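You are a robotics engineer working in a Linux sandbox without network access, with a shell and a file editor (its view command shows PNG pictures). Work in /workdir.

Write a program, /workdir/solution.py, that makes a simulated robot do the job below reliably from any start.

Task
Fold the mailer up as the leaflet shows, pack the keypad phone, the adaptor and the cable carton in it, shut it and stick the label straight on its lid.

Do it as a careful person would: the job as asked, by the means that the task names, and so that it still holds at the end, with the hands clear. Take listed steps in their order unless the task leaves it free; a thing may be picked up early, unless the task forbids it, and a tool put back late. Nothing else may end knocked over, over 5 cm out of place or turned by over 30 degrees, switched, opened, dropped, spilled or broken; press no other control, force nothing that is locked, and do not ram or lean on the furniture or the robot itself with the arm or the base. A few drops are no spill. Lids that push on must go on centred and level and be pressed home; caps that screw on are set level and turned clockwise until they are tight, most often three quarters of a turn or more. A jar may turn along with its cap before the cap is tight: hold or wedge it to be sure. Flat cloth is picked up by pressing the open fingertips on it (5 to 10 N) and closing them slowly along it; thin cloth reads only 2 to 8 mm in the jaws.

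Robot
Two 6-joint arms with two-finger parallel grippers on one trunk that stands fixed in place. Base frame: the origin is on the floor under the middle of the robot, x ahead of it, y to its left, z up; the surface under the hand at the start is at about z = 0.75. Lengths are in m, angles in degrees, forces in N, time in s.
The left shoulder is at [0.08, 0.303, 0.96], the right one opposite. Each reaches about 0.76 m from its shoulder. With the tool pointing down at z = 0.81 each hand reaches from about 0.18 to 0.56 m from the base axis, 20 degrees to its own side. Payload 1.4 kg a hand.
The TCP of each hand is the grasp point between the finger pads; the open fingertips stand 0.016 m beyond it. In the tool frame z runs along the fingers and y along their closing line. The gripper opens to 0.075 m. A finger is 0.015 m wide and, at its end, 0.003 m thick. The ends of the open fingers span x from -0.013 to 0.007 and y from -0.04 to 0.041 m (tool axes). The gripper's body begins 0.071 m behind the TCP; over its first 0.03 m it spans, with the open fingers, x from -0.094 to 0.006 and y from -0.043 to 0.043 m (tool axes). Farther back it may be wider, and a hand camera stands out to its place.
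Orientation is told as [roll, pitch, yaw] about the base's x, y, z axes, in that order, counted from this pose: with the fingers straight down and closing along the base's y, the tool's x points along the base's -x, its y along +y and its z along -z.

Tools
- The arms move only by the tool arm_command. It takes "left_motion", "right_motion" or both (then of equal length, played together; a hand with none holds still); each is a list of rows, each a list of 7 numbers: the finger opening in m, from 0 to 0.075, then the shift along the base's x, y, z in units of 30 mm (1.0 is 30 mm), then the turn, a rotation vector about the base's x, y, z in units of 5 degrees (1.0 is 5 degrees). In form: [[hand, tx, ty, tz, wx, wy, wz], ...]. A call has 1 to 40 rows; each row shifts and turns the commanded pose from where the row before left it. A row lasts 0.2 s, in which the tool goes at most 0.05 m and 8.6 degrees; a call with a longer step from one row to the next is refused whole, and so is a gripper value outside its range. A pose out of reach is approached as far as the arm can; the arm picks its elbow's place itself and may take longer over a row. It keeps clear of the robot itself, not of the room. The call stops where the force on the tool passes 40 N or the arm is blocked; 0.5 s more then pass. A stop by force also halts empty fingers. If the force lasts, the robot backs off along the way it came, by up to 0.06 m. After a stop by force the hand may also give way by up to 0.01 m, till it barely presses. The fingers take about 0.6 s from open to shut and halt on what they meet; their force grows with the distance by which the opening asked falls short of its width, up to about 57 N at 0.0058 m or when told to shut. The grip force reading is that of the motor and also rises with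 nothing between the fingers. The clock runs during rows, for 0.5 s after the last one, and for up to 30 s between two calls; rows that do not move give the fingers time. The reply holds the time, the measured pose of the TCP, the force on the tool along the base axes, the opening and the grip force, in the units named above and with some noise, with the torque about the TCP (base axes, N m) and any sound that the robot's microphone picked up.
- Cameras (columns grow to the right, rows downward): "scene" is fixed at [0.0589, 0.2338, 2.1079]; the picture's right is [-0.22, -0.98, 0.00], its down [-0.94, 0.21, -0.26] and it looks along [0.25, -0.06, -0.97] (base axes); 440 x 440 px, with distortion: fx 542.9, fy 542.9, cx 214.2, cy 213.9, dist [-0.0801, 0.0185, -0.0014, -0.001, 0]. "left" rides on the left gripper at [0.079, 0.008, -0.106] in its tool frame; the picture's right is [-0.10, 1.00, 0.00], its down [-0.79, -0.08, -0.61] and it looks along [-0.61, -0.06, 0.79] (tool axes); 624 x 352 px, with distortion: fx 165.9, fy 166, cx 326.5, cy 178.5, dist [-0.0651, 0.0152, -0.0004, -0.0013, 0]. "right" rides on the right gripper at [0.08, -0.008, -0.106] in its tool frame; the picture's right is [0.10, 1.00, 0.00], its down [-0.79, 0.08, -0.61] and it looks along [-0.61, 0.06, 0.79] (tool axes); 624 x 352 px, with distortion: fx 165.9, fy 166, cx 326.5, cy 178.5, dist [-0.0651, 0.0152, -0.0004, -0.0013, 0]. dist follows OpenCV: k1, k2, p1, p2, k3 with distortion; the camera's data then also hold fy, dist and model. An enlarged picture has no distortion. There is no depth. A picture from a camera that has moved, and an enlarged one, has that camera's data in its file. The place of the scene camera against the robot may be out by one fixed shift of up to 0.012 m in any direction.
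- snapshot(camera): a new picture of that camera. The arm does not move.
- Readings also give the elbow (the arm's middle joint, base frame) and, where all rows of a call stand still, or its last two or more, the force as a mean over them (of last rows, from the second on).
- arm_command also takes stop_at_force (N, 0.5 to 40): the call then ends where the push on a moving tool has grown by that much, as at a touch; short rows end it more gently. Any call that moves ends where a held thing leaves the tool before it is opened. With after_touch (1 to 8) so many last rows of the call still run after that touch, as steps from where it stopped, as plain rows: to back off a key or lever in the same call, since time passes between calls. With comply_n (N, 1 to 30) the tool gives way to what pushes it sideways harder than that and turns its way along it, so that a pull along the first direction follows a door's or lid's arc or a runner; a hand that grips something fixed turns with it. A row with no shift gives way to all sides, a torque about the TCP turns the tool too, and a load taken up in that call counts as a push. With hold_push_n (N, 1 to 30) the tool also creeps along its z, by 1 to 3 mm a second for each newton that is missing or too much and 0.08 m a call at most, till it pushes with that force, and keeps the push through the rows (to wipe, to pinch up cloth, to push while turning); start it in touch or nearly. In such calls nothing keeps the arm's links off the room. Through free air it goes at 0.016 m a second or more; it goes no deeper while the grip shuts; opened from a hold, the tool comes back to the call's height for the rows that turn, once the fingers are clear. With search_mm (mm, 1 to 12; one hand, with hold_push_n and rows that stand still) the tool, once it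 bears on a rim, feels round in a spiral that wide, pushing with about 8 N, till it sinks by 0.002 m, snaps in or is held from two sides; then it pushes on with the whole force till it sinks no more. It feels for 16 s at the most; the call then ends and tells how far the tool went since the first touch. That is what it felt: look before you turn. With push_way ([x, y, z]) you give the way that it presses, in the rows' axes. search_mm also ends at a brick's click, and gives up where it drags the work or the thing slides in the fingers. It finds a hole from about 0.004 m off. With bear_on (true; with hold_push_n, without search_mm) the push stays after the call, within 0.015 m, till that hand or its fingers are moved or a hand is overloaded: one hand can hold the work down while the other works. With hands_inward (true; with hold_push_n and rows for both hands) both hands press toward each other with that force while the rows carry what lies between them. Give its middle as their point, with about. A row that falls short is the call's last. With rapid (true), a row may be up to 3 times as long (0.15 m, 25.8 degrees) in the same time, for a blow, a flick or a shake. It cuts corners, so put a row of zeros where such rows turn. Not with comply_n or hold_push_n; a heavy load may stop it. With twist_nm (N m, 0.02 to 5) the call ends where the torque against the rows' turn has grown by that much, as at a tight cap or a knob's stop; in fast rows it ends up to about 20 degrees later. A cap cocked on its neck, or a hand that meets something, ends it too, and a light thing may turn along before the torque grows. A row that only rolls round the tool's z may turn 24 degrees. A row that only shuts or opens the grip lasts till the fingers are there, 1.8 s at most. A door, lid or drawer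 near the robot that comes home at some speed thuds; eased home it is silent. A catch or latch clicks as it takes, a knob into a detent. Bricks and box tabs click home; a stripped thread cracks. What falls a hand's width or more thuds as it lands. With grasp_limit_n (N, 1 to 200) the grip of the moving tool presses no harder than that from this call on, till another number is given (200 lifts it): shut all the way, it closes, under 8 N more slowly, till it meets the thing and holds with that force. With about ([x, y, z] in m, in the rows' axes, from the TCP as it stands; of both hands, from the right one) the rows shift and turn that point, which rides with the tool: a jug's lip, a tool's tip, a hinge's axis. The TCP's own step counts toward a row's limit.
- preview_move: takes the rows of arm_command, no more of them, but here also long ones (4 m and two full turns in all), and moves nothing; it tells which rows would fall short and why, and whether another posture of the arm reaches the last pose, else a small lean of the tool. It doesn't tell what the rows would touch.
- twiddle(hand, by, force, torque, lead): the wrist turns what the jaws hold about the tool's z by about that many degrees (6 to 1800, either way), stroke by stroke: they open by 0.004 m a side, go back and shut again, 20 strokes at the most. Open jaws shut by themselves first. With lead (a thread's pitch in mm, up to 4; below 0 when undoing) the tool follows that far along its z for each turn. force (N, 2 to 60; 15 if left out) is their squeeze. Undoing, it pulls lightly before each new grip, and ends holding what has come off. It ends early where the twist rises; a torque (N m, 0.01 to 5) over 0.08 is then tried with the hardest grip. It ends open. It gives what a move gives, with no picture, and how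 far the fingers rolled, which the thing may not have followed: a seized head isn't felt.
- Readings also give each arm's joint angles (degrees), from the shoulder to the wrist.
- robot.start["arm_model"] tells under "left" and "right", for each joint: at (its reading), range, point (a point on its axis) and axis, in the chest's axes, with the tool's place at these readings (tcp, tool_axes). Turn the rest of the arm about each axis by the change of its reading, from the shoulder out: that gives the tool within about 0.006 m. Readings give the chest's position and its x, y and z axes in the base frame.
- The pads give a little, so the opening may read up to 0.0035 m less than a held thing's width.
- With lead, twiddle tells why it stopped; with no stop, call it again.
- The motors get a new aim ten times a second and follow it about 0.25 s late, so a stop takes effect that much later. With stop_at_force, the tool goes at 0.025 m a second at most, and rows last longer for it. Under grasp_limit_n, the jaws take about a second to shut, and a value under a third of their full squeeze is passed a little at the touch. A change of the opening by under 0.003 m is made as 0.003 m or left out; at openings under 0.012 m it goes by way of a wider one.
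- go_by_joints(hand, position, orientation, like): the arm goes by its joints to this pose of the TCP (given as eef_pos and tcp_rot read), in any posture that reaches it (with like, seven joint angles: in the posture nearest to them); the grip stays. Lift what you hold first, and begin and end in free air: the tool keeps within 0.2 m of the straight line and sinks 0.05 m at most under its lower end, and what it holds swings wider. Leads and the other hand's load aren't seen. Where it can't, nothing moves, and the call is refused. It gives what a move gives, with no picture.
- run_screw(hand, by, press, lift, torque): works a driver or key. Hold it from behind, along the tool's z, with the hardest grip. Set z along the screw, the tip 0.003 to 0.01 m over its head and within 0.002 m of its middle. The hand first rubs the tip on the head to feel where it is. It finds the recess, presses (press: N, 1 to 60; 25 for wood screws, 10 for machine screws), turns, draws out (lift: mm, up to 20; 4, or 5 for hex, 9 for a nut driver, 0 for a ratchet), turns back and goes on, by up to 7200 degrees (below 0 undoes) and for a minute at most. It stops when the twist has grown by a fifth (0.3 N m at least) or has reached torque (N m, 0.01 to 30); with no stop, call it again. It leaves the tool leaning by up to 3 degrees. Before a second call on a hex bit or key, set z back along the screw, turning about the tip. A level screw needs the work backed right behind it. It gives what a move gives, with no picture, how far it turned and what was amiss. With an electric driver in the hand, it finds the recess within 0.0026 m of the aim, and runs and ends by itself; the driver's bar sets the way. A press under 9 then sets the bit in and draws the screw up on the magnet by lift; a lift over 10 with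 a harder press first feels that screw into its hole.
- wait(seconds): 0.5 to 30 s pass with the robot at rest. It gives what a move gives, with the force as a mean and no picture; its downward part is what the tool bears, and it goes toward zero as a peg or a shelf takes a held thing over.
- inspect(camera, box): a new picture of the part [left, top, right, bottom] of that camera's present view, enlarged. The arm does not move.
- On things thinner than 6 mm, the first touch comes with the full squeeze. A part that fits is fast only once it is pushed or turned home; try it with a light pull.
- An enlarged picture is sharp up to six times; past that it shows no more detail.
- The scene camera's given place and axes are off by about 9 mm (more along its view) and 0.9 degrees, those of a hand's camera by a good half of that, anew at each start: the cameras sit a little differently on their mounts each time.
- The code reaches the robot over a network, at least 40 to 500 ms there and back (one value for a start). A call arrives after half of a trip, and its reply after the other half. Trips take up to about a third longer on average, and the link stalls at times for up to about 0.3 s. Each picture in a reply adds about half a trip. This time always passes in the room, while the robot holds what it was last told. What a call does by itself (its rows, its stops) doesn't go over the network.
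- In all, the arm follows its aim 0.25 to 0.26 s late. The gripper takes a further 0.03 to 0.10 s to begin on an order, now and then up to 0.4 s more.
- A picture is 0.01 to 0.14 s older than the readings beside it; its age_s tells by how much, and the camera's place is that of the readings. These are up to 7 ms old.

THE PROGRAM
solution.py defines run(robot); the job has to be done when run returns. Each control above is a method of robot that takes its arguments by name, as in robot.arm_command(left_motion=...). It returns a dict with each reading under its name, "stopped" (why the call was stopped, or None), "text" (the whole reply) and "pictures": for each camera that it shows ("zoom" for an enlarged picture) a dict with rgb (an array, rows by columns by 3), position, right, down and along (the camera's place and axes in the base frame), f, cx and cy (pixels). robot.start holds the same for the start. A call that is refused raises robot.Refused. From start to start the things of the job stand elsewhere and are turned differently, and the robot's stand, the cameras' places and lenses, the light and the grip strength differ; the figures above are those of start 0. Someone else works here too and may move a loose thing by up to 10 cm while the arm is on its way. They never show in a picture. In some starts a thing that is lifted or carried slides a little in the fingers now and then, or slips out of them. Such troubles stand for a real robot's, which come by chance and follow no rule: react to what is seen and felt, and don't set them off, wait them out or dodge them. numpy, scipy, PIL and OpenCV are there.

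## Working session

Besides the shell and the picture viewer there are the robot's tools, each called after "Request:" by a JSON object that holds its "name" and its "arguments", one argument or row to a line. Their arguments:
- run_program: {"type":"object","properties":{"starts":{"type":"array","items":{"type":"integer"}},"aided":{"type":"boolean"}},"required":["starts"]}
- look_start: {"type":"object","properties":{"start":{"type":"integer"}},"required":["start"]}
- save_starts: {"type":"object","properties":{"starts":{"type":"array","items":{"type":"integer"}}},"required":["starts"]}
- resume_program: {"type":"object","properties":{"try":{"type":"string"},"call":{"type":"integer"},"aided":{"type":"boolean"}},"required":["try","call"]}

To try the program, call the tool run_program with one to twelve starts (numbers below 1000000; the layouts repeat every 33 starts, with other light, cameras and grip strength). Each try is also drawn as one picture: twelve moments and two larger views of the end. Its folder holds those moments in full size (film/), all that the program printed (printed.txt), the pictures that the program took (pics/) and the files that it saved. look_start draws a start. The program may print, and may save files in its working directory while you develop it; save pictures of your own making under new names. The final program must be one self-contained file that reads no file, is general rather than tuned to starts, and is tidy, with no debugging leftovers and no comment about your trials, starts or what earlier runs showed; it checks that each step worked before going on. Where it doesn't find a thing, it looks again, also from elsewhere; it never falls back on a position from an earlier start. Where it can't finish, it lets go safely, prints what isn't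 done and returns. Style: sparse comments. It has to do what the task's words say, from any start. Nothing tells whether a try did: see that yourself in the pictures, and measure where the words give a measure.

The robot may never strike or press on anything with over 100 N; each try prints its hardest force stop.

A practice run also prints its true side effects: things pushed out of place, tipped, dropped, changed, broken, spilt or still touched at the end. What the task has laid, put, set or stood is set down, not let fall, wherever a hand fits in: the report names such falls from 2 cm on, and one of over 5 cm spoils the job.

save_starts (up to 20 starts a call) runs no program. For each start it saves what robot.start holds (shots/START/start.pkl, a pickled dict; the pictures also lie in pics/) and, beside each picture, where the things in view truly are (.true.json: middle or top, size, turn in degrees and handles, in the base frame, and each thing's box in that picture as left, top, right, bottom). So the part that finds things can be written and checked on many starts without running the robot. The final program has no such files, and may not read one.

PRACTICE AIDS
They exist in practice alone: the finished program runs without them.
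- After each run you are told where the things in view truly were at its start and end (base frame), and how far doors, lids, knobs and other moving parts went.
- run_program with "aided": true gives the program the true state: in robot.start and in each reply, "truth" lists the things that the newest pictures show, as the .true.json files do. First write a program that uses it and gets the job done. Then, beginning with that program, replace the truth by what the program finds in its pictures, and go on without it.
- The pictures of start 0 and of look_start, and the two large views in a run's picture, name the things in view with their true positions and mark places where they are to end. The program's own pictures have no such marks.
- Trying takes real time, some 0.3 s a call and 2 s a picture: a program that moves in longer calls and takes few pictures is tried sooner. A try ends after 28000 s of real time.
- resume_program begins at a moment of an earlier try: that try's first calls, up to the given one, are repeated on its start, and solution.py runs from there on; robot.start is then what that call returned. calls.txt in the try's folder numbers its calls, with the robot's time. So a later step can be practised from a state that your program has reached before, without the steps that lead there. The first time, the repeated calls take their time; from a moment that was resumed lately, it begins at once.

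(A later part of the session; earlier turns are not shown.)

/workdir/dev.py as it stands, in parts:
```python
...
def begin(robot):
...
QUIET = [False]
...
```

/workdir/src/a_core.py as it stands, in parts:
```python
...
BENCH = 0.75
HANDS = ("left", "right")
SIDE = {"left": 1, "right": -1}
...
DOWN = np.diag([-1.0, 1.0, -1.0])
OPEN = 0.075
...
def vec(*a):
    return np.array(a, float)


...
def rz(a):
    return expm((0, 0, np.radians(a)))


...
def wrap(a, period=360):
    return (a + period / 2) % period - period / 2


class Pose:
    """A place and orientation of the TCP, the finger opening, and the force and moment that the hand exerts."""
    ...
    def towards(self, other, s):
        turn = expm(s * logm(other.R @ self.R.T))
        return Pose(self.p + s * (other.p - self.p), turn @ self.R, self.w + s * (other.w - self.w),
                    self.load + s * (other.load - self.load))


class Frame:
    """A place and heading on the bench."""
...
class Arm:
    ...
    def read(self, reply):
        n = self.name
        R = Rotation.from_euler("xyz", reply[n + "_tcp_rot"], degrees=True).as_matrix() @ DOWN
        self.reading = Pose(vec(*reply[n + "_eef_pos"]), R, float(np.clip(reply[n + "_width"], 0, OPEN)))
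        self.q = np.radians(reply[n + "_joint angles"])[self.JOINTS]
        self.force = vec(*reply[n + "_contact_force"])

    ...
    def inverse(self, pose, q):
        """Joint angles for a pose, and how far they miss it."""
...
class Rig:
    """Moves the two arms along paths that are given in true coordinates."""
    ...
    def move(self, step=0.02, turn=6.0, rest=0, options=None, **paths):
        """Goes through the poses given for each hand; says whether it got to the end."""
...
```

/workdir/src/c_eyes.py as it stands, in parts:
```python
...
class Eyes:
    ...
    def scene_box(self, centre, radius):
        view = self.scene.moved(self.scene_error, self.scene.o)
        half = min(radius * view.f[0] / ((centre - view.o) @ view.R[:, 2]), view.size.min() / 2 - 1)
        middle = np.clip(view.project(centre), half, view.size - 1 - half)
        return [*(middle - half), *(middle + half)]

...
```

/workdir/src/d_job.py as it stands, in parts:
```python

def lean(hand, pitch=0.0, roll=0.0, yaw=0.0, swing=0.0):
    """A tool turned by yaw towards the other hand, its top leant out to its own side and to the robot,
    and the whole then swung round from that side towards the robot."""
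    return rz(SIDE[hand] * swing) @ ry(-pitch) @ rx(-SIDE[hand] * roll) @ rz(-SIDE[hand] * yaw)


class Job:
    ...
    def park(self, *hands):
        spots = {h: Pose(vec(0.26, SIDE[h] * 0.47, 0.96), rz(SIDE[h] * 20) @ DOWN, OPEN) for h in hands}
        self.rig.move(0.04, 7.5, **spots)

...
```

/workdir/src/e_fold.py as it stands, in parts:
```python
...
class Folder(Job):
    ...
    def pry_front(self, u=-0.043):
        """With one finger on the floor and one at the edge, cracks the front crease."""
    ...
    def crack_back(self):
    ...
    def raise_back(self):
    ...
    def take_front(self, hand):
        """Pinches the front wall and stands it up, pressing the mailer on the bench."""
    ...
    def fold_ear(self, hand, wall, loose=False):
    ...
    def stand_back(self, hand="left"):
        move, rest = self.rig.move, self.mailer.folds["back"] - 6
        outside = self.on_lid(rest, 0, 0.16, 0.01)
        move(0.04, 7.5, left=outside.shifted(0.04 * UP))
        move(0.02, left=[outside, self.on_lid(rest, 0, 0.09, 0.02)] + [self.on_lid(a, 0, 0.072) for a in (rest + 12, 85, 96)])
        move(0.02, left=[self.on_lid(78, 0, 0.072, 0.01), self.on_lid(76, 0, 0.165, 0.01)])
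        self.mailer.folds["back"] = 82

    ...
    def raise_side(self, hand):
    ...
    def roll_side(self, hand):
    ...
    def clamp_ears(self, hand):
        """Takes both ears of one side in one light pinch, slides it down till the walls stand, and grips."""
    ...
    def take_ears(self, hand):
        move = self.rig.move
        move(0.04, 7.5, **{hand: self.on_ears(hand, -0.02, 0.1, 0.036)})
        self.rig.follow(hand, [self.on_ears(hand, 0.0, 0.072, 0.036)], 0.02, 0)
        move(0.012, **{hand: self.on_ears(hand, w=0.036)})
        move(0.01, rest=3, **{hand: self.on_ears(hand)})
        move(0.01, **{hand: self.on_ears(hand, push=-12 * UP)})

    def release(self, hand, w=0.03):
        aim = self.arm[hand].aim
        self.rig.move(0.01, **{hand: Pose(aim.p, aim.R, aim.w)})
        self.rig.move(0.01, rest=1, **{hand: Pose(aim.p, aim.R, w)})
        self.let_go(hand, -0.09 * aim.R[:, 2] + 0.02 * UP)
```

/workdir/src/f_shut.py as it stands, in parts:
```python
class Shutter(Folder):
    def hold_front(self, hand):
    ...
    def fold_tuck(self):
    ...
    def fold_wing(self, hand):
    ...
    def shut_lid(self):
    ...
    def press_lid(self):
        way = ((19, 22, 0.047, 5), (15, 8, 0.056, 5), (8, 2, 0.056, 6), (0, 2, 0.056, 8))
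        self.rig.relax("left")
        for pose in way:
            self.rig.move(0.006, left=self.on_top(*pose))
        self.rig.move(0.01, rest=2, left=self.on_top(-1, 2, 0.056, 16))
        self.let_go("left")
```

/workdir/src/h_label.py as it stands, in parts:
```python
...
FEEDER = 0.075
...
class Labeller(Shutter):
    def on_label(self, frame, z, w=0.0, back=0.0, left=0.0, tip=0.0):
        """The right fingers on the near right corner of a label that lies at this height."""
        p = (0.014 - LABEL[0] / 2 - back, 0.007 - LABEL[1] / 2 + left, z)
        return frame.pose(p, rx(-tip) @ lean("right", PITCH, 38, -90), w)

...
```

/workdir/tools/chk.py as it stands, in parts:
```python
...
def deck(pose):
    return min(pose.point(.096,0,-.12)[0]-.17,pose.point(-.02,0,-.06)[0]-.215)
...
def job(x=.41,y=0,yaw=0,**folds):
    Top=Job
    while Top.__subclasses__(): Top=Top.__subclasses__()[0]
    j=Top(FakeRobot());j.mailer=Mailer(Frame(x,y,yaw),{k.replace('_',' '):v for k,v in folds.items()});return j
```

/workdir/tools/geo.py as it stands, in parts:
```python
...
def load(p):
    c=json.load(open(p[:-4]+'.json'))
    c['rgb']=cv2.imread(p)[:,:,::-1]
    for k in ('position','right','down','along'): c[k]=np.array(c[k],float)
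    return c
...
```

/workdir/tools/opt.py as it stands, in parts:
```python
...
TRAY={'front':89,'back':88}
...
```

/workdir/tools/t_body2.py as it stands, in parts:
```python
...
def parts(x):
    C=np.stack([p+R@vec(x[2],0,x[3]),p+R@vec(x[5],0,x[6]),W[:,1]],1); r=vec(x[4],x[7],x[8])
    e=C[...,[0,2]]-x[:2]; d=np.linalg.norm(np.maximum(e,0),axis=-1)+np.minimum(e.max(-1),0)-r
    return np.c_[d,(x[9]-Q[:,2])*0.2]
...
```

```bash
cd /workdir && cat dev.py build.sh exp.py tools/env.py tools/chk.py tools/opt.py tools/layouts.py tools/mont.py
```

```text
# ---------------- development only ----------------
import base64, pickle, zlib, traceback
np.set_printoptions(precision=3, suppress=True, linewidth=200)


Top = Job
while Top.__subclasses__(): Top = Top.__subclasses__()[0]


def freeze(o):
    if isinstance(o, Job): return ('@', 'Job', freeze(vars(o)))
    if isinstance(o, Spy): return ('@spy',)
    if isinstance(o, dict): return {k: freeze(v) for k, v in o.items() if k not in ('pictures', 'truth', 'text')}
    if isinstance(o, list): return [freeze(v) for v in o]
    if type(o).__name__ in ('Rig', 'Arm', 'Pose', 'Frame', 'Eyes', 'View', 'Mailer', 'Job', 'Thing'):
        d = {k: v for k, v in vars(o).items() if not (type(o).__name__ == 'Eyes' and k == 'rig') and k not in ('log', 'hue')}
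        if 'rgb' in d: d['rgb'] = None
        return ('@', type(o).__name__, freeze(d))
    return o


def thaw(o, spy):
    if isinstance(o, tuple) and len(o) and isinstance(o[0], str) and o[0] == '@spy': return spy
    if isinstance(o, tuple) and len(o) and isinstance(o[0], str) and o[0] == '@':
        x = object.__new__(Top if o[1] == "Job" else globals()[o[1]]); vars(x).update(thaw(o[2], spy))
        if o[1] == 'Pose' and 'push' in vars(x): x.load = np.r_[x.push, cross(TIP * x.R[:, 2], x.push)]
        return x
    if isinstance(o, dict): return {k: thaw(v, spy) for k, v in o.items()}
    if isinstance(o, list): return [thaw(v, spy) for v in o]
    return o


class Spy:
    def __init__(s, robot):
        s.r = robot; s.start = robot.start; s.Refused = robot.Refused; s.n = 0; s.parts = {}; s.seen = []; s.note(robot.start)
        s.job = None; s.fmax = 0

    def note(s, r):
        for t in r.get('truth') or []: s.parts[t['name']] = t
        if r.get('truth'): s.seen = [t['name'] for t in r['truth']]

    def __getattr__(s, name):
        f = getattr(s.r, name)

        def call(**k):
            r = f(**k); s.n += 1; s.note(r)
            if r['stopped']: print('  [%d] STOP' % s.n, r['stopped'][:70])
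            for l in r['text'].split('\n'):
                if name == 'arm_command' and l.strip() and not l.startswith(('clock', 'left_', 'right_', 'chest', 'left joints', 'right joints', 'stops so far', 'stopped in')): print('  [%d] >>' % s.n, l[:220])
            return r
        return call


SPY = None
ONLY = []


def ckpt(name):
    pickle.dump((SPY.n, freeze(SPY.job), SPY.parts), open('ck_%s.pkl' % name, 'wb')); print('== ckpt', name, 'call', SPY.n)


def say(tag='', *hands):
    s, j = SPY, SPY.job
    f = j.mailer.frame; out = '%d %s' % (s.n, tag)
    for h in hands:
        a = j.rig.arm[h]
        out += ' %s%s F%s w%.0f' % (h[0].upper(), np.round(f.into(a.actual.point()) * 1000).astype(int), np.round(a.force @ f.R).astype(int), a.reading.w * 1000) + (' g%.0f' % j.rig.reply[h + '_grasp_force'] if j.rig.reply[h + '_grasp_force'] > 2 and a.reading.w > .001 else '')
    if 'mailer' in s.parts:
        m = s.parts['mailer']
        out += ' m%s %.0f' % (np.round(f.into(m['centre']) * 1000).astype(int), wrap(m['yaw'] + 90 - f.yaw)) + (' t%.0f' % m['tilt'] if m['tilt'] else '')
        out += ' ' + ' '.join('%s=%.0f' % (''.join(x[0] for x in n.split()[1:]) + ('g' if 'wing' in n else ''), s.parts[n]['now']) for n in sorted(s.seen) if 'now' in s.parts[n] and abs(s.parts[n]['now']) > 1.4 and (not ONLY or any(o in n for o in ONLY)))
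    print(out.replace('[ ', '[').replace('[ ', '[').replace('   ', ' ').replace('  ', ' '))


def zoom(c=(0, 0, 0.03), r=0.17):
    return SPY.job.eyes.overview(SPY.job.mailer.frame.out(c), r)


def begin(robot):
    global SPY
    SPY = Spy(robot)
    if STATE:
        SPY.n, frozen, parts = pickle.loads(zlib.decompress(base64.b64decode(STATE)))
        SPY.parts = parts | SPY.parts
        SPY.job = thaw(frozen, SPY); SPY.job.eyes.rig = SPY.job.rig; SPY.job.arm = SPY.job.rig.arm
    else:
        SPY.job = Top(SPY)
    return SPY.job


def cheat(gauge=(0.010, -0.002)):
    m = SPY.parts['mailer']; j = SPY.job
    j.mailer = Mailer(Frame(m['centre'][0] - gauge[0], m['centre'][1] - gauge[1], wrap(m['yaw'] + 90)), j.mailer.folds)


import sys
QUIET = [False]
_move = Rig.move


def _logged(self, *a, **k):
    ok = _move(self, *a, **k)
    f = sys._getframe(1)
    while f.f_code.co_name in ('nudge', '<lambda>', 'go'): f = f.f_back
    if not QUIET[0] and f.f_code.co_name not in ('park', 'calibrate'):
        say('%s+%d' % (f.f_code.co_name[:9], f.f_lineno - f.f_code.co_firstlineno), *[h for h in HANDS if h in k])
    return ok


Rig.move = _logged


_track = Job.track


def _tracked(self, *a, **k):
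    r = _track(self, *a, **k); f = self.frame
    print('   track', np.round(f.o[:2] * 1000), '%.1f' % f.yaw, {n: round(self.mailer.folds[n]) for n in a}, np.round(r, 2)); say('seen')
    return r


Job.track = _tracked
#!/bin/bash
# build.sh final | build.sh [run# ckptname]
cd /workdir
if [ "$1" = final ]; then cat src/*.py > solution.py; python3 -m py_compile solution.py; exit; fi
python3 - "$@" <<'P'
import sys,glob,base64,zlib,pickle
st=''
if len(sys.argv)>2:
    run=sorted(glob.glob("/workdir/runs/"+(sys.argv[1] if "_" in sys.argv[1] else "%03d_*"%int(sys.argv[1]))))[-1]
    raw=open(run+'/ck_%s.pkl'%sys.argv[2],'rb').read(); st=base64.b64encode(zlib.compress(raw)).decode()
    print('resume',run.split('/')[-1],'call',pickle.loads(raw)[0])
src=''.join(open(f).read() for f in sorted(glob.glob('/workdir/src/*.py')))
open('/workdir/solution.py','w').write(src+open('/workdir/dev.py').read()+'\nSTATE=%r\n'%st+open('/workdir/exp.py').read())
P
python3 -m py_compile solution.py
def lab(t=''):
    l=SPY.parts['label']; print(t,'   label',l['centre'],l['yaw'],l['tilt'],l['foot_top_z'],j_.rig.reply['left_contact_force'])
    if j_.rig.reply['stopped']: print(j_.rig.reply['stopped'])
def run(robot):
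    global j_
    j=j_=begin(robot); ONLY[:]=['lid']
    move,follow=j.rig.move,j.rig.follow; box=(246,70,426,210)
    B=Frame(*j.frame.out((0,-.005,0))[:2],j.frame.yaw); P=Frame(*B.out((.007,.001,0))[:2],B.yaw)
    QUIET[0]=1
    move(.04,7.5,left=j.on_patch(P,.013,.036,.08)); follow('left',[j.on_patch(P,.013,.036,.008)],.02,0)
    QUIET[0]=0
    for u,v in ((.013,.036),(.0,.018),(0,0)):
        move(.01,left=[j.on_patch(P,u,v,.007),j.on_patch(P,u,v,0,2)]); lab()
        for f in (5,8,12):
            move(.01,rest=3,left=j.on_patch(P,u,v,0,f)); lab()
        move(.01,left=j.on_patch(P,u,v,.007))
import sys,pickle,time,glob; sys.path.insert(0,'/workdir/tools')
exec(''.join(open(f).read() for f in sorted(glob.glob('/workdir/src/*.py'))))
np.set_printoptions(precision=3,suppress=True,linewidth=200)
START=pickle.load(open('/workdir/shots/22/start.pkl','rb'))
exec(open('/workdir/tools/env.py').read())
ARMS={h:Arm(h,START) for h in HANDS}
for a in ARMS.values(): a.errors=a.errors*0
def hand_points(w):
    P=[];tag=[]
    zs=np.array([.016,-.009,-.023,-.034,-.04,-.05,-.06]);xl=[-.005,-.028,-.042,-.055,-.062,-.085,-.085];th=[.003,.009,.013,.017,.02,.026,.028]
    for s in (1,-1):
        for z in np.arange(.016,-.061,-.004):
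            x0=np.interp(-z,-zs,xl);t=np.interp(-z,-zs,th)
            for x in np.linspace(x0,.006,max(3,int((.006-x0)/.005))):
                for y in (0,t): P.append((x,s*(w/2+y),z));tag.append('tip' if z>.009 else 'fin')
    for z in (-.06,-.072,-.083):
        for x in np.linspace(-.094,.006,11):
            for y in np.linspace(-.045,.045,10): P.append((x,y,z));tag.append('body')
    for z in np.arange(-.09,-.2,-.015):
        for a in range(0,360,30): P.append((-.044+.03*cos(a),.03*sin(a),z));tag.append('motor')
    for x in np.linspace(0,.1,8):
        for y in (-.02,0,.02):
            for z in (-.098,-.135): P.append((x,y,z));tag.append('cam')
    return np.array(P),np.array(tag)
def world(pose):
    P,t=hand_points(pose.w);return P@pose.R.T+pose.p,t
def clearance(pose,mailer,limit=.012):
    P,t=world(pose);out={}
    def note(name,d):
        for grp in ('tip','fin','rest'):
            m=(t==grp) if grp!='rest' else ~np.isin(t,('tip','fin'))
            i=np.flatnonzero(m)[d[m].argmin()]
            if d[i]<limit: out[name+':'+t[i]]=int(round(d[i]*1000))
    note('bench',P[:,2]-BENCH)
    if mailer is not None:
        Q=mailer.frame.into(P); outside=(Q[:,1]>np.where(abs(Q[:,0])<.06,.235,.15))|(Q[:,0]>.28)
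        note('THINGS',np.where(outside,Q[:,2]-.024,1.))
    if mailer is not None:
      for name,(R,tt) in mailer.placements().items():
        Q=(P-tt)@R;poly=(Mailer.outline(name)[:,:2]*1000).astype(np.float32);dz=abs(Q[:,2]-.0015)-.0015
        d=np.full(len(P),1.)
        for i in np.flatnonzero(dz<limit):
            e=max(0,-cv2.pointPolygonTest(poly,(float(Q[i,0]*1000),float(Q[i,1]*1000)),True))/1000
            d[i]=np.hypot(e,max(dz[i],0)) if e else dz[i]
        note(''.join(x[0] for x in name.split()[:-1])+name.split()[-1],d)
    return out
def ik(hand,pose,q=None):
    a=ARMS[hand];q=a.q if q is None else q
    for _ in range(4):
        q,miss=a.inverse(pose,q)
        if miss<.001:break
    return q,miss
def deck(pose):
    return min(pose.point(.096,0,-.12)[0]-.17,pose.point(-.02,0,-.06)[0]-.215)
def report(hand,poses,mailers=None,tags=None,limit=.008):
    q=None
    for k,p in enumerate(poses):
        q,miss=ik(hand,p,q);m=mailers[k] if isinstance(mailers,list) else mailers
        print(tags[k] if tags is not None else k,np.round(np.degrees(q)).astype(int),'MISS %.0f'%(miss*1000) if miss>.001 else '','DECK %.0f'%(deck(p)*1000) if deck(p)<0.005 else '',' '.join('%s=%d'%x for x in clearance(p,m,limit).items()))
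def apart(a,b):
    from scipy.spatial import cKDTree
    return int(1000*cKDTree(world(a)[0]).query(world(b)[0])[0].min())
class FakeRobot: start=START
def job(x=.41,y=0,yaw=0,**folds):
    Top=Job
    while Top.__subclasses__(): Top=Top.__subclasses__()[0]
    j=Top(FakeRobot());j.mailer=Mailer(Frame(x,y,yaw),{k.replace('_',' '):v for k,v in folds.items()});return j
exec(open('/workdir/tools/chk.py').read())
from scipy.spatial import ConvexHull
import functools, itertools
HULL={n:ConvexHull(Mailer.outline(n)[:,:2]).equations for n in Mailer.PANELS}
@functools.lru_cache(None)
def hp(w):
    P,t=hand_points(w); return P,t=='tip',np.isin(t,('tip','fin'))
def short(name): return ''.join(x[0] for x in name.split()[:-1])+name.split()[-1]
def capsule(a,b,r):
    ax=unit(b-a); e=unit(cross(ax,vec(.3,.5,.81))); f=cross(ax,e); n=int(np.linalg.norm(b-a)/.012)+2
    return [a+(b-a)*s+k*r*(cos(t)*e+sin(t)*f) for s in np.linspace(0,1,n) for t in range(0,360,30) for k in ((1,.5) if s in (0,1) else (1,))]
def arm_points(hand,q):
    _,_,J,pts=ARMS[hand].forward(q); ax=J[3:].T
    return np.array(capsule(pts[4]-.005*ax[4],pts[4]+.058*ax[4],.036)+capsule(pts[3]-.042*ax[3],pts[3]+.042*ax[3],.035)+capsule(pts[3],pts[4],.03)+capsule(pts[2],pts[3],.04))
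def whole(hand,pose,q=None):
    return np.r_[world(pose)[0],arm_points(hand,ik(hand,pose,q)[0])]
def apart2(l,r):
    from scipy.spatial import cKDTree
    return int(1000*cKDTree(whole('left',l)).query(whole('right',r))[0].min())
def gaps(pose,mailer,things=True,arm=None):
    """name -> (tip, finger, rest) clearance in mm; negative = passes through"""
    P,tip,fin=hp(round(pose.w,3)); P=P@pose.R.T+pose.p; out={}
    if arm is not None:
        A=arm_points(*arm); P=np.r_[P,A]; tip=np.r_[tip,np.zeros(len(A),bool)]; fin=np.r_[fin,np.zeros(len(A),bool)]
    def note(n,d): out[n]=(d[tip].min()*1e3,d[fin&~tip].min()*1e3,d[~fin].min()*1e3)
    note('bench',P[:,2]-BENCH)
    if things:
        Q=mailer.frame.into(P); note('THINGS',np.where((Q[:,1]>np.where(abs(Q[:,0])<.06,.235,.15))|(Q[:,0]>.28),Q[:,2]-.024,1.)); note('FEEDER',np.maximum(Q[:,2]-.077,np.minimum(Q[:,1]+.25,np.maximum(Q[:,1]+.165,.088-Q[:,0]))))
    for name,(R,tt) in (mailer._pl if hasattr(mailer,'_pl') else mailer.__dict__.setdefault('_pl',mailer.placements())).items():
        Q=(P-tt)@R; e=(Q[:,:2]@HULL[name][:,:2].T+HULL[name][:,2]).max(1); z=Q[:,2]-.0015; dz=abs(z)-.0015
        d=np.where(e>0,np.hypot(e,np.maximum(dz,0)),dz)
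        inside=(e<0)&(dz<.02)
        if inside.any() and z[inside].min()<0<z[inside].max() and d.min()<.003:
            side=1 if z[inside].max()>-z[inside].min() else -1
            d=np.where(inside&(z*side<0),-np.minimum(abs(z)+.0015,-e),d)
        note(short(name),d)
    return out
def reach(hand,poses):
    q=None;worst=0;Q=[]
    for p in poses:
        q,miss=ik(hand,p,q);worst=max(worst,miss);Q.append(np.degrees(q))
    return worst,np.array(Q)
def show(hand,poses,mailers,tags=None,limit=8):
    q=None
    for k,(p,m) in enumerate(zip(poses,mailers)):
        q,miss=ik(hand,p,q)
        print(tags[k] if tags is not None else k,np.round(np.degrees(q)).astype(int),'MISS %.0f'%(miss*1000) if miss>.001 else '','DECK %.0f'%(deck(p)*1000) if deck(p)<0.005 else '',
              ' '.join('%s:%s'%(n,'/'.join('%.0f'%x if x<limit else '' for x in g)) for n,g in gaps(p,m,arm=(hand,q)).items() if min(g)<limit))

TRAY={'front':89,'back':88}
for h in HANDS: TRAY|={f'{h} outer':90,f'{h} top':84,f'{h} inner':96,f'{h} front ear':90,f'{h} back ear':90}
def tray(x=.41,y=.05,yaw=0,**k):
    j=job(x,y,yaw); j.mailer.folds|=TRAY|{a.replace('_',' '):b for a,b in k.items()}; return j
def MM(j,**k): return Mailer(j.frame,j.mailer.folds|{a.replace('_',' '):b for a,b in k.items()})
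import json,numpy as np
def truth(i):
    d={}
    for k in ['scene','left','right']:
        for t in json.load(open(f'/workdir/shots/{i}/pics/000_{k}.true.json'))['things']: d[t['name']]=t
    return d
if __name__=='__main__':
  for i in range(33):
    d=truth(i)
    f=lambda n,o=0:('%4d %4d %4d'%(d[n]['centre'][0]*1000,d[n]['centre'][1]*1000,(d[n].get('yaw',0)+o+180)%360-180)) if n in d else ' '*14
    print('%2d'%i,'M',f('mailer',90),'| L',f('label',90),'| P',f('keypad phone'),'| A',f('adaptor'),'| C',f('cable carton'),'|',f('green lead')[:9])
import sys,cv2,glob,numpy as np
# mont.py run pattern cols size [i0 i1]
run=sorted(glob.glob('/workdir/runs/*'))[-1] if sys.argv[1]=='-' else glob.glob('/workdir/runs/%03d_*'%int(sys.argv[1]))[0]
fs=sorted(f for p in sys.argv[2].split(',') for f in glob.glob(run+('/pics/*%s*.png'%p if not p.startswith('/') else p)))
cols=int(sys.argv[3]); W=int(sys.argv[4])
if len(sys.argv)>5: fs=fs[int(sys.argv[5]):int(sys.argv[6])]
ims=[]
for f in fs:
    im=cv2.imread(f); h,w=im.shape[:2]
    im=cv2.resize(im,(W,int(W*h/w)),interpolation=cv2.INTER_AREA if W<w else cv2.INTER_CUBIC)
    cv2.putText(im,f.split('/')[-1][:-4],(4,14),0,0.5,(0,255,255),1); ims.append(im)
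rows=[]
for i in range(0,len(ims),cols):
    a=ims[i:i+cols]; H=max(x.shape[0] for x in a)
    a=[np.pad(x,((0,H-x.shape[0]),(0,0),(0,0))) for x in a]
    a+=[np.zeros((H,W,3),np.uint8)]*(cols-len(a)); rows.append(np.hstack(a))
cv2.imwrite('/workdir/view/a.png',np.vstack(rows)); print(run,len(fs))
```

View /workdir/view/lay0.png

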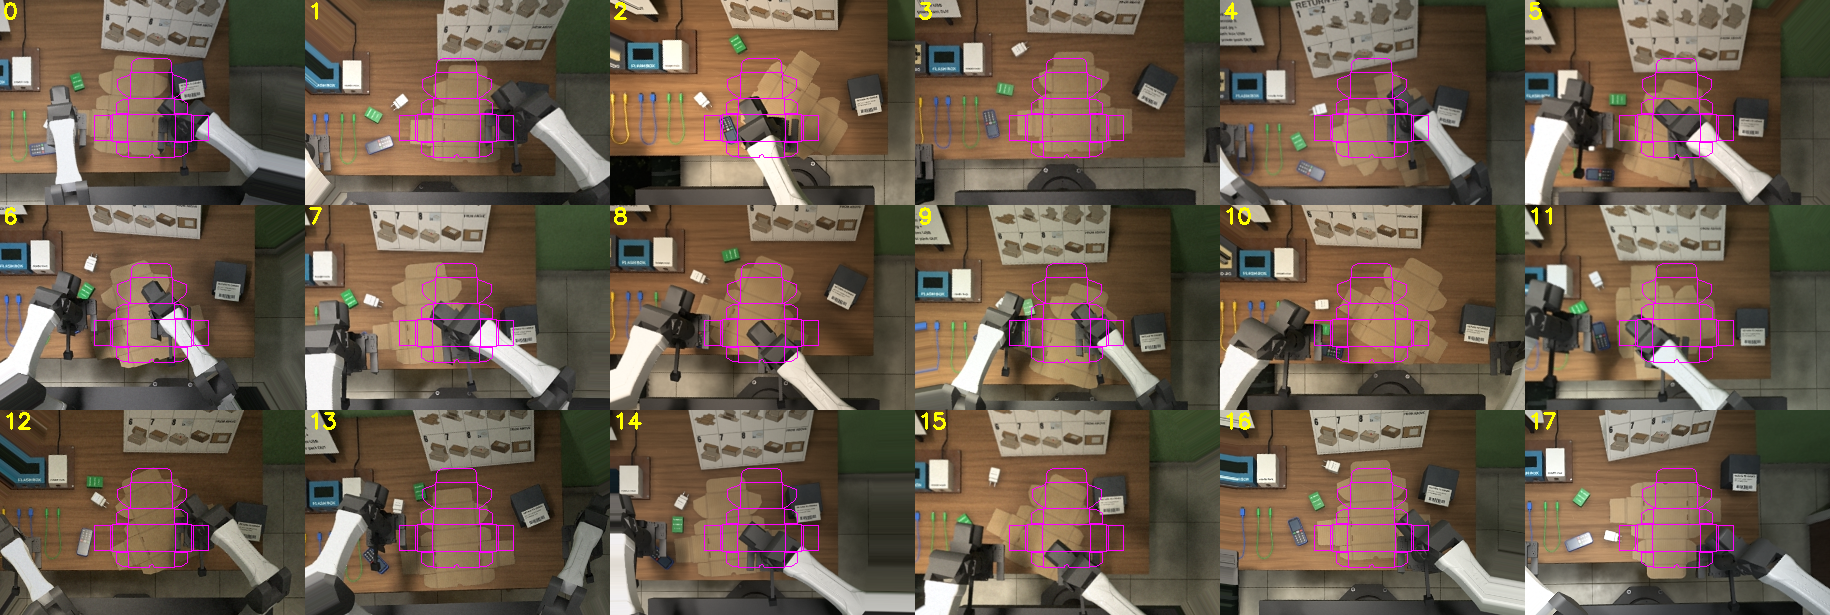

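```bash
cd /workdir && cat > tools/dry.py <<'E'
exec(open('/workdir/tools/opt.py').read())
class _S: parts={"mailer back wall":{"now":0}}
SPY=_S()
LOG=[]; TAG=['']
def fake_move(self, step=0.02, turn=6.0, rest=0, options=None, **paths):
    for h,p in paths.items():
        p=list(p) if isinstance(p,(list,tuple)) else [p]
        a=self.arm[h]
        for pose in p:
            n=max(1,int(np.linalg.norm(pose.p-a.aim.p)/.05))
            for i in range(n-1): a.q,_=a.inverse(a.aim.towards(pose,(i+1)/n),a.q)
            for _ in range(2):
                q,miss=a.inverse(pose,a.q); a.q=q
                if miss<.001: break
            a.aim=pose; a.reading=pose
            LOG.append((TAG[0],h,pose,q,miss))
    self.reply=dict(self.reply,left_grasp_force=20,right_grasp_force=20,stopped=None)
    return True
def fake_follow(self,hand,poses,*a,**k): return fake_move(self,**{hand:poses})
Rig.move=fake_move; Rig.follow=fake_follow
def mk(x,y,yaw,folds):
    j=job(x,y,yaw); j.mailer.folds|=folds
    for a in j.arm.values(): a.errors=a.errors*0
    j.park(*HANDS); del LOG[:]; return j
UPF={'front':86,'back':84}
def hold_ears(j,h): j.take_ears(h)
STEPS={
 'pry':({},lambda j:j.pry_front()),
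 'crack':({},lambda j:(j.crack_back(),j.raise_back())),
 'lears':({'front':50,'back':82},lambda j:(j.take_front('right'),j.fold_ear('left','back',True),j.fold_ear('left','front'),j.stand_back(),j.clamp_ears('left'),j.release('right'))),
 'rears':(UPF,lambda j:(j.take_ears('left'),j.fold_ear('right','back'),j.fold_ear('right','front'),j.take_ears('right'))),
 'lroll':(UPF,lambda j:(j.take_ears('right'),j.raise_side('left'),j.roll_side('left'))),
 'rroll':(UPF,lambda j:(j.take_ears('left'),j.raise_side('right'),j.roll_side('right'),j.release('right'),j.release('left'))),
 'shut':(TRAY,lambda j:(j.hold_front('left'),j.fold_tuck(),j.fold_wing('right'),j.park('right'),j.release('left',.026),j.park('left'),j.hold_front('right'),j.fold_wing('left'),j.park('left'),j.release('right',.026),j.park('right'),j.shut_lid(),j.press_lid())),
}
def rate(name,x,y,yaw):
    folds,f=STEPS[name]; j=mk(x,y,yaw,folds); f(j)
    L=[l for l in LOG if l[2].p[2]<.955 or abs(l[2].p[1])<.46]
    miss=max(l[4] for l in L); dk=min(deck(l[2]) for l in L if l[2].p[2]<.9)
    marg=min(np.degrees(min((l[3]-j.arm[l[1]].limits[:,0]).min(),(j.arm[l[1]].limits[:,1]-l[3]).min())) for l in L)
    return miss*1000,dk*1000,marg
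if __name__=='__main__' and len(sys.argv)>1:
    for name in sys.argv[1:]:
        print('=====',name,'(miss/deck/jointmargin)',flush=True)
        for yaw in (-20,-10,0,10,20,30):
            print('yaw',yaw,' y:',*['%9d'%y for y in (-90,-60,-30,0,30,60,90,120)])
            for x in (.34,.36,.38,.40,.42,.44,.46):
                out=[]
                for y in (-.09,-.06,-.03,0,.03,.06,.09,.12):
                    m,d,g=rate(name,x,y,yaw); out.append('%9s'%(('M%.0f'%m if m>1.5 else '')+('D%.0f'%d if d<0 else '') or 'ok%.0f'%g))
                print('   x=%.2f '%x,*out,flush=True)
E
cd tools && time python3 -c "
exec(open('dry.py').read())
for n in STEPS: 
    t=time.time(); print(n,rate(n,.41,.02,0),len(LOG),time.time()-t)
"
python3 - <<'E'
import pickle,numpy as np
for i in (0,3,7,22):
    s=pickle.load(open(f'/workdir/shots/{i}/start.pkl','rb')); print(s['chest position'], s['chest axes'])
import json
for t in json.load(open('/workdir/shots/3/pics/000_scene.true.json'))['things']: print({k:v for k,v in t.items()} if 'mailer ' not in t['name'] else t['name'])
E
```

```text
pry (np.float64(0.1820091315052196), np.float64(111.22061825091475), np.float64(10.64178913299104)) 19 0.07385969161987305
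crack (np.float64(0.17454012156160784), np.float64(34.73189565154253), np.float64(16.060372606356207)) 83 0.18410134315490723
lears (np.float64(0.1939677935284387), np.float64(38.121816977279536), np.float64(16.018038180790967)) 64 0.17981362342834473
rears (np.float64(0.13628046716528372), np.float64(51.76718196948901), np.float64(27.705766666388374)) 42 0.14147496223449707
lroll (np.float64(0.1522233957858081), np.float64(66.51836283326718), np.float64(28.214264322676428)) 29 0.09466290473937988
rroll (np.float64(0.18718180441907417), np.float64(42.82562905227877), np.float64(30.545856391637955)) 39 0.10576963424682617
shut (np.float64(73.71287511618706), np.float64(111.02337732488968), np.float64(2.291831180523295)) 86 0.3110334873199463
[-0.0001, -0.0001, 0.9599] [[1.0, 0.0, 0.0], [0.0, 1.0, 0.0], [0.0, 0.0, 1.0]]
[-0.0, -0.0001, 0.9599] [[1.0, 0.0, 0.0], [0.0, 1.0, 0.0], [0.0, 0.0, 1.0]]
[-0.0001, 0.0001, 0.96] [[1.0, 0.0, 0.0], [0.0, 1.0, 0.0], [0.0, 0.0, 1.0]]
[-0.0, -0.0001, 0.9601] [[1.0, 0.0, 0.0], [0.0, 1.0, 0.0], [0.0, 0.0, 1.0]]
{'name': 'mailer', 'centre': [0.424, -0.012, 0.751], 'size': [0.191, 0.108, 0.003], 'yaw': -90.0, 'tilt': 0, 'foot_top_z': [0.75, 0.753], 'box': [171, 202, 223, 264]}
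{'name': 'keypad phone', 'centre': [0.419, 0.319, 0.758], 'size': [0.047, 0.108, 0.017], 'yaw': 101.0, 'tilt': 0, 'foot_top_z': [0.75, 0.767], 'box': [139, 311, 173, 332]}
mailer inside
{'name': 'adaptor', 'centre': [0.715, 0.196, 0.761], 'size': [0.038, 0.072, 0.023], 'yaw': -148.0, 'tilt': 0, 'foot_top_z': [0.75, 0.773], 'box': [90, 239, 103, 261]}
{'name': 'cable carton', 'centre': [0.555, 0.261, 0.759], 'size': [0.042, 0.064, 0.018], 'yaw': -12.0, 'tilt': 0, 'foot_top_z': [0.75, 0.768], 'box': [117, 276, 139, 299]}
{'name': 'label', 'centre': [0.509, -0.29, 0.825], 'size': [0.09, 0.064, 0.0], 'yaw': -117.0, 'tilt': 0, 'foot_top_z': [0.825, 0.826], 'box': [194, 134, 226, 161]}
{'name': 'blue lead', 'centre': [0.403, 0.513, 0.752], 'corners': [[0.491, 0.537, 0.754], [0.334, 0.531, 0.752], [0.332, 0.493, 0.752], [0.491, 0.489, 0.755]], 'top_z': 0.755, 'box': [107, 358, 157, 393]}
{'name': 'green lead', 'centre': [0.403, 0.401, 0.752], 'corners': [[0.491, 0.425, 0.756], [0.334, 0.422, 0.752], [0.334, 0.386, 0.752], [0.491, 0.377, 0.756]], 'top_z': 0.756, 'box': [123, 328, 170, 362]}
mailer right inner wall
{'name': 'label feeder', 'centre': [0.554, -0.314, 0.787], 'size': [0.12, 0.118, 0.075], 'yaw': -117.0, 'tilt': 0, 'foot_top_z': [0.75, 0.825], 'box': [178, 117, 223, 164]}
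{'name': 'blue plug', 'centre': [0.511, 0.489, 0.755], 'size': [0.017, 0.01, 0.045], 'yaw': -90.0, 'tilt': 90, 'foot_top_z': [0.75, 0.76], 'box': [102, 351, 114, 360]}
{'name': 'blue plug', 'centre': [0.51, 0.537, 0.754], 'size': [0.013, 0.009, 0.042], 'yaw': -90.0, 'tilt': 90, 'foot_top_z': [0.75, 0.759], 'box': [96, 365, 108, 373]}
{'name': 'green plug', 'centre': [0.512, 0.425, 0.756], 'size': [0.012, 0.012, 0.046], 'yaw': -90.0, 'tilt': 90, 'foot_top_z': [0.75, 0.762], 'box': [111, 334, 123, 341]}
{'name': 'yellow plug', 'centre': [0.514, 0.599, 0.755], 'size': [0.011, 0.011, 0.05], 'yaw': -90.0, 'tilt': 90, 'foot_top_z': [0.748, 0.762], 'box': [86, 382, 100, 390]}
{'name': 'green plug', 'centre': [0.512, 0.377, 0.756], 'size': [0.012, 0.012, 0.046], 'yaw': -90.0, 'tilt': 90, 'foot_top_z': [0.75, 0.762], 'box': [118, 322, 130, 329]}
mailer right wall top
real	0m2.368s
user	0m2.055s
sys	0m0.152s
```

```bash
cd /workdir && (cd tools && nohup python3 dry.py pry crack lears > /tmp/dry1.txt 2>&1 &) ; (cd tools && nohup python3 dry.py rears lroll rroll > /tmp/dry2.txt 2>&1 &) 
python3 - <<'E'
import re
p='/workdir/src/d_job.py'; s=open(p).read()
s=s.replace('Pose(vec(0.26, SIDE[h] * 0.47, 0.96), rz(SIDE[h] * 20) @ DOWN, OPEN)','Pose(vec(*PARK[h]), rz(SIDE[h] * 30) @ DOWN, OPEN)')
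s=s.replace('\n\ndef lean(','\n\nPARK = {"left": (0.23, 0.55, 0.98), "right": (0.25, -0.48, 0.98)}\n\n\ndef lean(',1)
open(p,'w').write(s)
E
cat > exp.py <<'E'
def run(robot):
    j=begin(robot); QUIET[0]=1; D={}
    def shot(name,camera,box=None):
        r=SPY.inspect(camera=camera,box=[int(b) for b in box]) if box is not None else SPY.snapshot(camera=camera)
        D[name]=dict(pic=r['pictures']['zoom' if box is not None else camera],truth=r.get('truth'),reply=j.rig.reply and {k:v for k,v in j.rig.reply.items() if k not in('pictures','truth')})
    j.park(*HANDS); j.park(*HANDS)
    shot('scene','scene')
    for n,c,r in (('over',(.45,0),.45),('left',(.48,.28),.28),('right',(.5,-.27),.22),('mid',(.5,0),.33)): shot(n,'scene',j.eyes.scene_box(vec(*c,BENCH),r))
    l=SPY.parts['label']; L=Frame(*l['centre'][:2],wrap(l['yaw']+90))
    j.rig.move(.04,7.5,right=j.on_label(L,FEEDER+.1,.03,.04,-.01))
    j.rig.move(.02,right=j.on_label(L,FEEDER+.045,.03,.035,-.01))
    shot('label','right',(236,60,436,220)); shot('labelfull','right')
    D['parts']=SPY.parts; D['start']={k:v for k,v in robot.start.items()}
    pickle.dump(D,open('data.pkl','wb'))
E
./build.sh
```

```text
(no output)
```

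Request:
{"name": "run_program", "arguments": {
  "starts": [101,103,104,108,109,116,118,119,120,125,127,131],
  "aided": true
}}

```text
start 101: the program ran to its end; ended at 8 s after 11 calls; force stops 0; side effects: none; picture: runs/079_start101/film.png
truly, at the start (base frame, m): mailer middle [0.483, -0.068, 0.751], turned 148.0 degrees; keypad phone middle [0.381, 0.135, 0.758], turned 111.0 degrees; mailer inside top [0.481, -0.072, 0.753], turned 148.0 degrees; adaptor middle [0.494, 0.232, 0.761], turned 131.0 degrees; cable carton middle [0.721, 0.096, 0.759], turned -59.0 degrees; label middle [0.469, -0.414, 0.825], turned -79.0 degrees; mailer lid middle [0.392, -0.212, 0.751], turned to -0.0 degrees (shut 90.0, open 0.0); mailer right lid wing middle [0.301, -0.154, 0.751], turned to 0.0 degrees (shut 90.0, open 0.0); mailer tuck flap middle [0.35, -0.279, 0.751], turned to -0.0 degrees (shut 90.0, open 0.0); mailer right inner wall middle [0.316, 0.037, 0.751], turned to 0.0 degrees (shut 90.0, open 0.0); mailer back wall middle [0.437, -0.141, 0.751], turned to -0.0 degrees (shut 90.0, open 0.0); mailer right back ear middle [0.34, -0.077, 0.751], turned to 0.0 degrees (shut 90.0, open 0.0); mailer right wall top middle [0.345, 0.018, 0.751], turned to 0.0 degrees (shut 90.0, open 0.0); mailer right front ear middle [0.429, 0.065, 0.751], turned to -0.0 degrees (shut 90.0, open 0.0); mailer right outer wall middle [0.375, 0.0, 0.751], turned to -0.0 degrees (shut 90.0, open 0.0); mailer left lid wing middle [0.483, -0.269, 0.751], turned to 0.0 degrees (shut 90.0, open 0.0)
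truly, at the end (base frame, m): mailer middle [0.483, -0.068, 0.751], turned 148.0 degrees; keypad phone middle [0.381, 0.135, 0.758], turned 111.0 degrees; mailer inside top [0.481, -0.072, 0.753], turned 148.0 degrees; adaptor middle [0.494, 0.232, 0.761], turned 131.0 degrees; cable carton middle [0.721, 0.096, 0.759], turned -59.0 degrees; label middle [0.469, -0.414, 0.825], turned -79.0 degrees; label feeder middle [0.519, -0.405, 0.787], turned -79.0 degrees; mailer tuck flap middle [0.35, -0.279, 0.751], turned to -0.0 degrees (shut 90.0, open 0.0); mailer left lid wing middle [0.483, -0.269, 0.751], turned to 0.0 degrees (shut 90.0, open 0.0); blue lead middle [0.403, 0.463, 0.752]; mailer lid middle [0.392, -0.212, 0.751], turned to -0.0 degrees (shut 90.0, open 0.0); mailer left back ear middle [0.536, -0.201, 0.751], turned to 0.0 degrees (shut 90.0, open 0.0); green lead middle [0.403, 0.351, 0.752]; yellow plug middle [0.514, 0.549, 0.755], turned -90.0 degrees; blue plug middle [0.51, 0.487, 0.754], turned -90.0 degrees; blue plug middle [0.511, 0.439, 0.755], turned -90.0 degrees
truly, parts that move: mailer lid turns from 90 (shut) to 0 (open) degrees: -0 at the start, -0 to -0 on the way, -0 at the end; mailer right lid wing turns from 90 (shut) to 0 (open) degrees: 0 at the start, 0 to 0 on the way, 0 at the end; mailer tuck flap turns from 90 (shut) to 0 (open) degrees: -0 at the start, -0 to -0 on the way, -0 at the end; mailer right inner wall turns from 90 (shut) to 0 (open) degrees: 0 at the start, 0 to 0 on the way, 0 at the end; mailer back wall turns from 90 (shut) to 0 (open) degrees: -0 at the start, -0 to -0 on the way, -0 at the end; mailer right back ear turns from 90 (shut) to 0 (open) degrees: 0 at the start, 0 to 0 on the way, 0 at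 the end; mailer right wall top turns from 90 (shut) to 0 (open) degrees: 0 at the start, 0 to 0 on the way, 0 at the end; mailer right front ear turns from 90 (shut) to 0 (open) degrees: -0 at the start, -0 to -0 on the way, -0 at the end

start 103: the program ran to its end; ended at 9 s after 11 calls; force stops 0; side effects: none; picture: runs/079_start103/film.png
truly, at the start (base frame, m): mailer middle [0.406, -0.109, 0.751], turned 16.0 degrees; keypad phone middle [0.24, 0.252, 0.758], turned 155.0 degrees; mailer inside top [0.405, -0.105, 0.753], turned 16.0 degrees; adaptor middle [0.479, 0.223, 0.761], turned 14.0 degrees; cable carton middle [0.356, 0.3, 0.759], turned -62.0 degrees; label middle [0.437, -0.281, 0.825], turned -102.0 degrees; mailer left outer wall middle [0.284, -0.145, 0.751], turned to -0.0 degrees (shut 90.0, open 0.0); blue lead middle [0.303, 0.513, 0.752]; mailer left back ear middle [0.271, -0.061, 0.751], turned to 0.0 degrees (shut 90.0, open 0.0); mailer left wall top middle [0.25, -0.154, 0.751], turned to 0.0 degrees (shut 90.0, open 0.0); green lead middle [0.303, 0.401, 0.752]; mailer left inner wall middle [0.217, -0.164, 0.751], turned to 0.0 degrees (shut 90.0, open 0.0); mailer left front ear middle [0.318, -0.222, 0.751], turned to -0.0 degrees (shut 90.0, open 0.0); mailer back wall middle [0.382, -0.027, 0.751], turned to -0.0 degrees (shut 90.0, open 0.0); mailer front wall middle [0.43, -0.191, 0.751], turned to 0.0 degrees (shut 90.0, open 0.0); mailer left lid wing middle [0.256, 0.024, 0.751], turned to 0.0 degrees (shut 90.0, open 0.0)
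truly, at the end (base frame, m): mailer middle [0.406, -0.109, 0.751], turned 16.0 degrees; keypad phone middle [0.24, 0.252, 0.758], turned 155.0 degrees; mailer inside top [0.405, -0.105, 0.753], turned 16.0 degrees; adaptor middle [0.479, 0.223, 0.761], turned 14.0 degrees; cable carton middle [0.356, 0.3, 0.759], turned -62.0 degrees; label middle [0.437, -0.281, 0.825], turned -102.0 degrees; label feeder middle [0.487, -0.292, 0.787], turned -102.0 degrees; mailer left front ear middle [0.318, -0.222, 0.751], turned to -0.0 degrees (shut 90.0, open 0.0); mailer front wall middle [0.43, -0.191, 0.751], turned to 0.0 degrees (shut 90.0, open 0.0); blue lead middle [0.303, 0.513, 0.752]; mailer left outer wall middle [0.284, -0.145, 0.751], turned to -0.0 degrees (shut 90.0, open 0.0); mailer left wall top middle [0.25, -0.154, 0.751], turned to 0.0 degrees (shut 90.0, open 0.0); mailer left inner wall middle [0.217, -0.164, 0.751], turned to 0.0 degrees (shut 90.0, open 0.0); green lead middle [0.303, 0.401, 0.752]; blue plug middle [0.41, 0.537, 0.754], turned -90.0 degrees; blue plug middle [0.411, 0.489, 0.755], turned -90.0 degrees
truly, parts that move: mailer left outer wall turns from 90 (shut) to 0 (open) degrees: -0 at the start, -0 to -0 on the way, -0 at the end; mailer left back ear turns from 90 (shut) to 0 (open) degrees: 0 at the start, 0 to 0 on the way, 0 at the end; mailer left wall top turns from 90 (shut) to 0 (open) degrees: 0 at the start, 0 to 0 on the way, 0 at the end; mailer left inner wall turns from 90 (shut) to 0 (open) degrees: 0 at the start, 0 to 0 on the way, 0 at the end; mailer left front ear turns from 90 (shut) to 0 (open) degrees: -0 at the start, -0 to -0 on the way, -0 at the end; mailer back wall turns from 90 (shut) to 0 (open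) degrees: -0 at the start, -0 to -0 on the way, -0 at the end; mailer front wall turns from 90 (shut) to 0 (open) degrees: 0 at the start, 0 to 0 on the way, 0 at the end; mailer left lid wing turns from 90 (shut) to 0 (open) degrees: 0 at the start, 0 to 0 on the way, 0 at the end

start 104: the program ran to its end; ended at 12 s after 11 calls; force stops 0; side effects: none; picture: runs/079_start104/film.png
truly, at the start (base frame, m): mailer middle [0.326, 0.066, 0.751], turned -107.0 degrees; keypad phone middle [0.229, 0.319, 0.758], turned -3.0 degrees; mailer inside top [0.33, 0.065, 0.753], turned -107.0 degrees; adaptor middle [0.342, 0.374, 0.761], turned 0.0 degrees; cable carton middle [0.524, 0.248, 0.759], turned -1.0 degrees; label middle [0.403, -0.262, 0.825], turned -94.0 degrees; mailer right outer wall middle [0.288, -0.055, 0.751], turned to -0.0 degrees (shut 90.0, open 0.0); mailer right wall top middle [0.278, -0.089, 0.751], turned to 0.0 degrees (shut 90.0, open 0.0); mailer right front ear middle [0.211, -0.02, 0.751], turned to -0.0 degrees (shut 90.0, open 0.0); mailer left front ear middle [0.28, 0.202, 0.751], turned to -0.0 degrees (shut 90.0, open 0.0); mailer right inner wall middle [0.268, -0.121, 0.751], turned to 0.0 degrees (shut 90.0, open 0.0); mailer left inner wall middle [0.384, 0.254, 0.751], turned to 0.0 degrees (shut 90.0, open 0.0); mailer left wall top middle [0.374, 0.221, 0.751], turned to 0.0 degrees (shut 90.0, open 0.0); mailer right back ear middle [0.372, -0.07, 0.751], turned to 0.0 degrees (shut 90.0, open 0.0); mailer left outer wall middle [0.364, 0.188, 0.751], turned to -0.0 degrees (shut 90.0, open 0.0); mailer front wall middle [0.245, 0.092, 0.751], turned to 0.0 degrees (shut 90.0, open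 0.0)
truly, at the end (base frame, m): mailer middle [0.326, 0.066, 0.751], turned -107.0 degrees; keypad phone middle [0.229, 0.319, 0.758], turned -3.0 degrees; mailer inside top [0.33, 0.065, 0.753], turned -107.0 degrees; adaptor middle [0.342, 0.374, 0.761], turned 0.0 degrees; cable carton middle [0.524, 0.248, 0.759], turned -1.0 degrees; label middle [0.403, -0.262, 0.825], turned -94.0 degrees; label feeder middle [0.454, -0.265, 0.787], turned -94.0 degrees; mailer right inner wall middle [0.268, -0.121, 0.751], turned to 0.0 degrees (shut 90.0, open 0.0); blue lead middle [0.303, 0.563, 0.752]; green lead middle [0.303, 0.451, 0.752]; mailer right wall top middle [0.278, -0.089, 0.751], turned to 0.0 degrees (shut 90.0, open 0.0); mailer right back ear middle [0.372, -0.07, 0.751], turned to 0.0 degrees (shut 90.0, open 0.0); mailer right lid wing middle [0.456, -0.087, 0.751], turned to 0.0 degrees (shut 90.0, open 0.0); blue plug middle [0.411, 0.539, 0.755], turned -90.0 degrees; mailer right outer wall middle [0.288, -0.055, 0.751], turned to -0.0 degrees (shut 90.0, open 0.0); blue plug middle [0.41, 0.587, 0.754], turned -90.0 degrees
truly, parts that move: mailer right outer wall turns from 90 (shut) to 0 (open) degrees: -0 at the start, -0 to -0 on the way, -0 at the end; mailer right wall top turns from 90 (shut) to 0 (open) degrees: 0 at the start, 0 to 0 on the way, 0 at the end; mailer right front ear turns from 90 (shut) to 0 (open) degrees: -0 at the start, -0 to -0 on the way, -0 at the end; mailer left front ear turns from 90 (shut) to 0 (open) degrees: -0 at the start, -0 to -0 on the way, -0 at the end; mailer right inner wall turns from 90 (shut) to 0 (open) degrees: 0 at the start, 0 to 0 on the way, 0 at the end; mailer left inner wall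 turns from 90 (shut) to 0 (open) degrees: 0 at the start, 0 to 0 on the way, 0 at the end; mailer left wall top turns from 90 (shut) to 0 (open) degrees: 0 at the start, 0 to 0 on the way, 0 at the end; mailer right back ear turns from 90 (shut) to 0 (open) degrees: 0 at the start, 0 to 0 on the way, 0 at the end

start 108: the program ran to its end; ended at 8 s after 11 calls; force stops 0; side effects: none; picture: runs/079_start108/film.png
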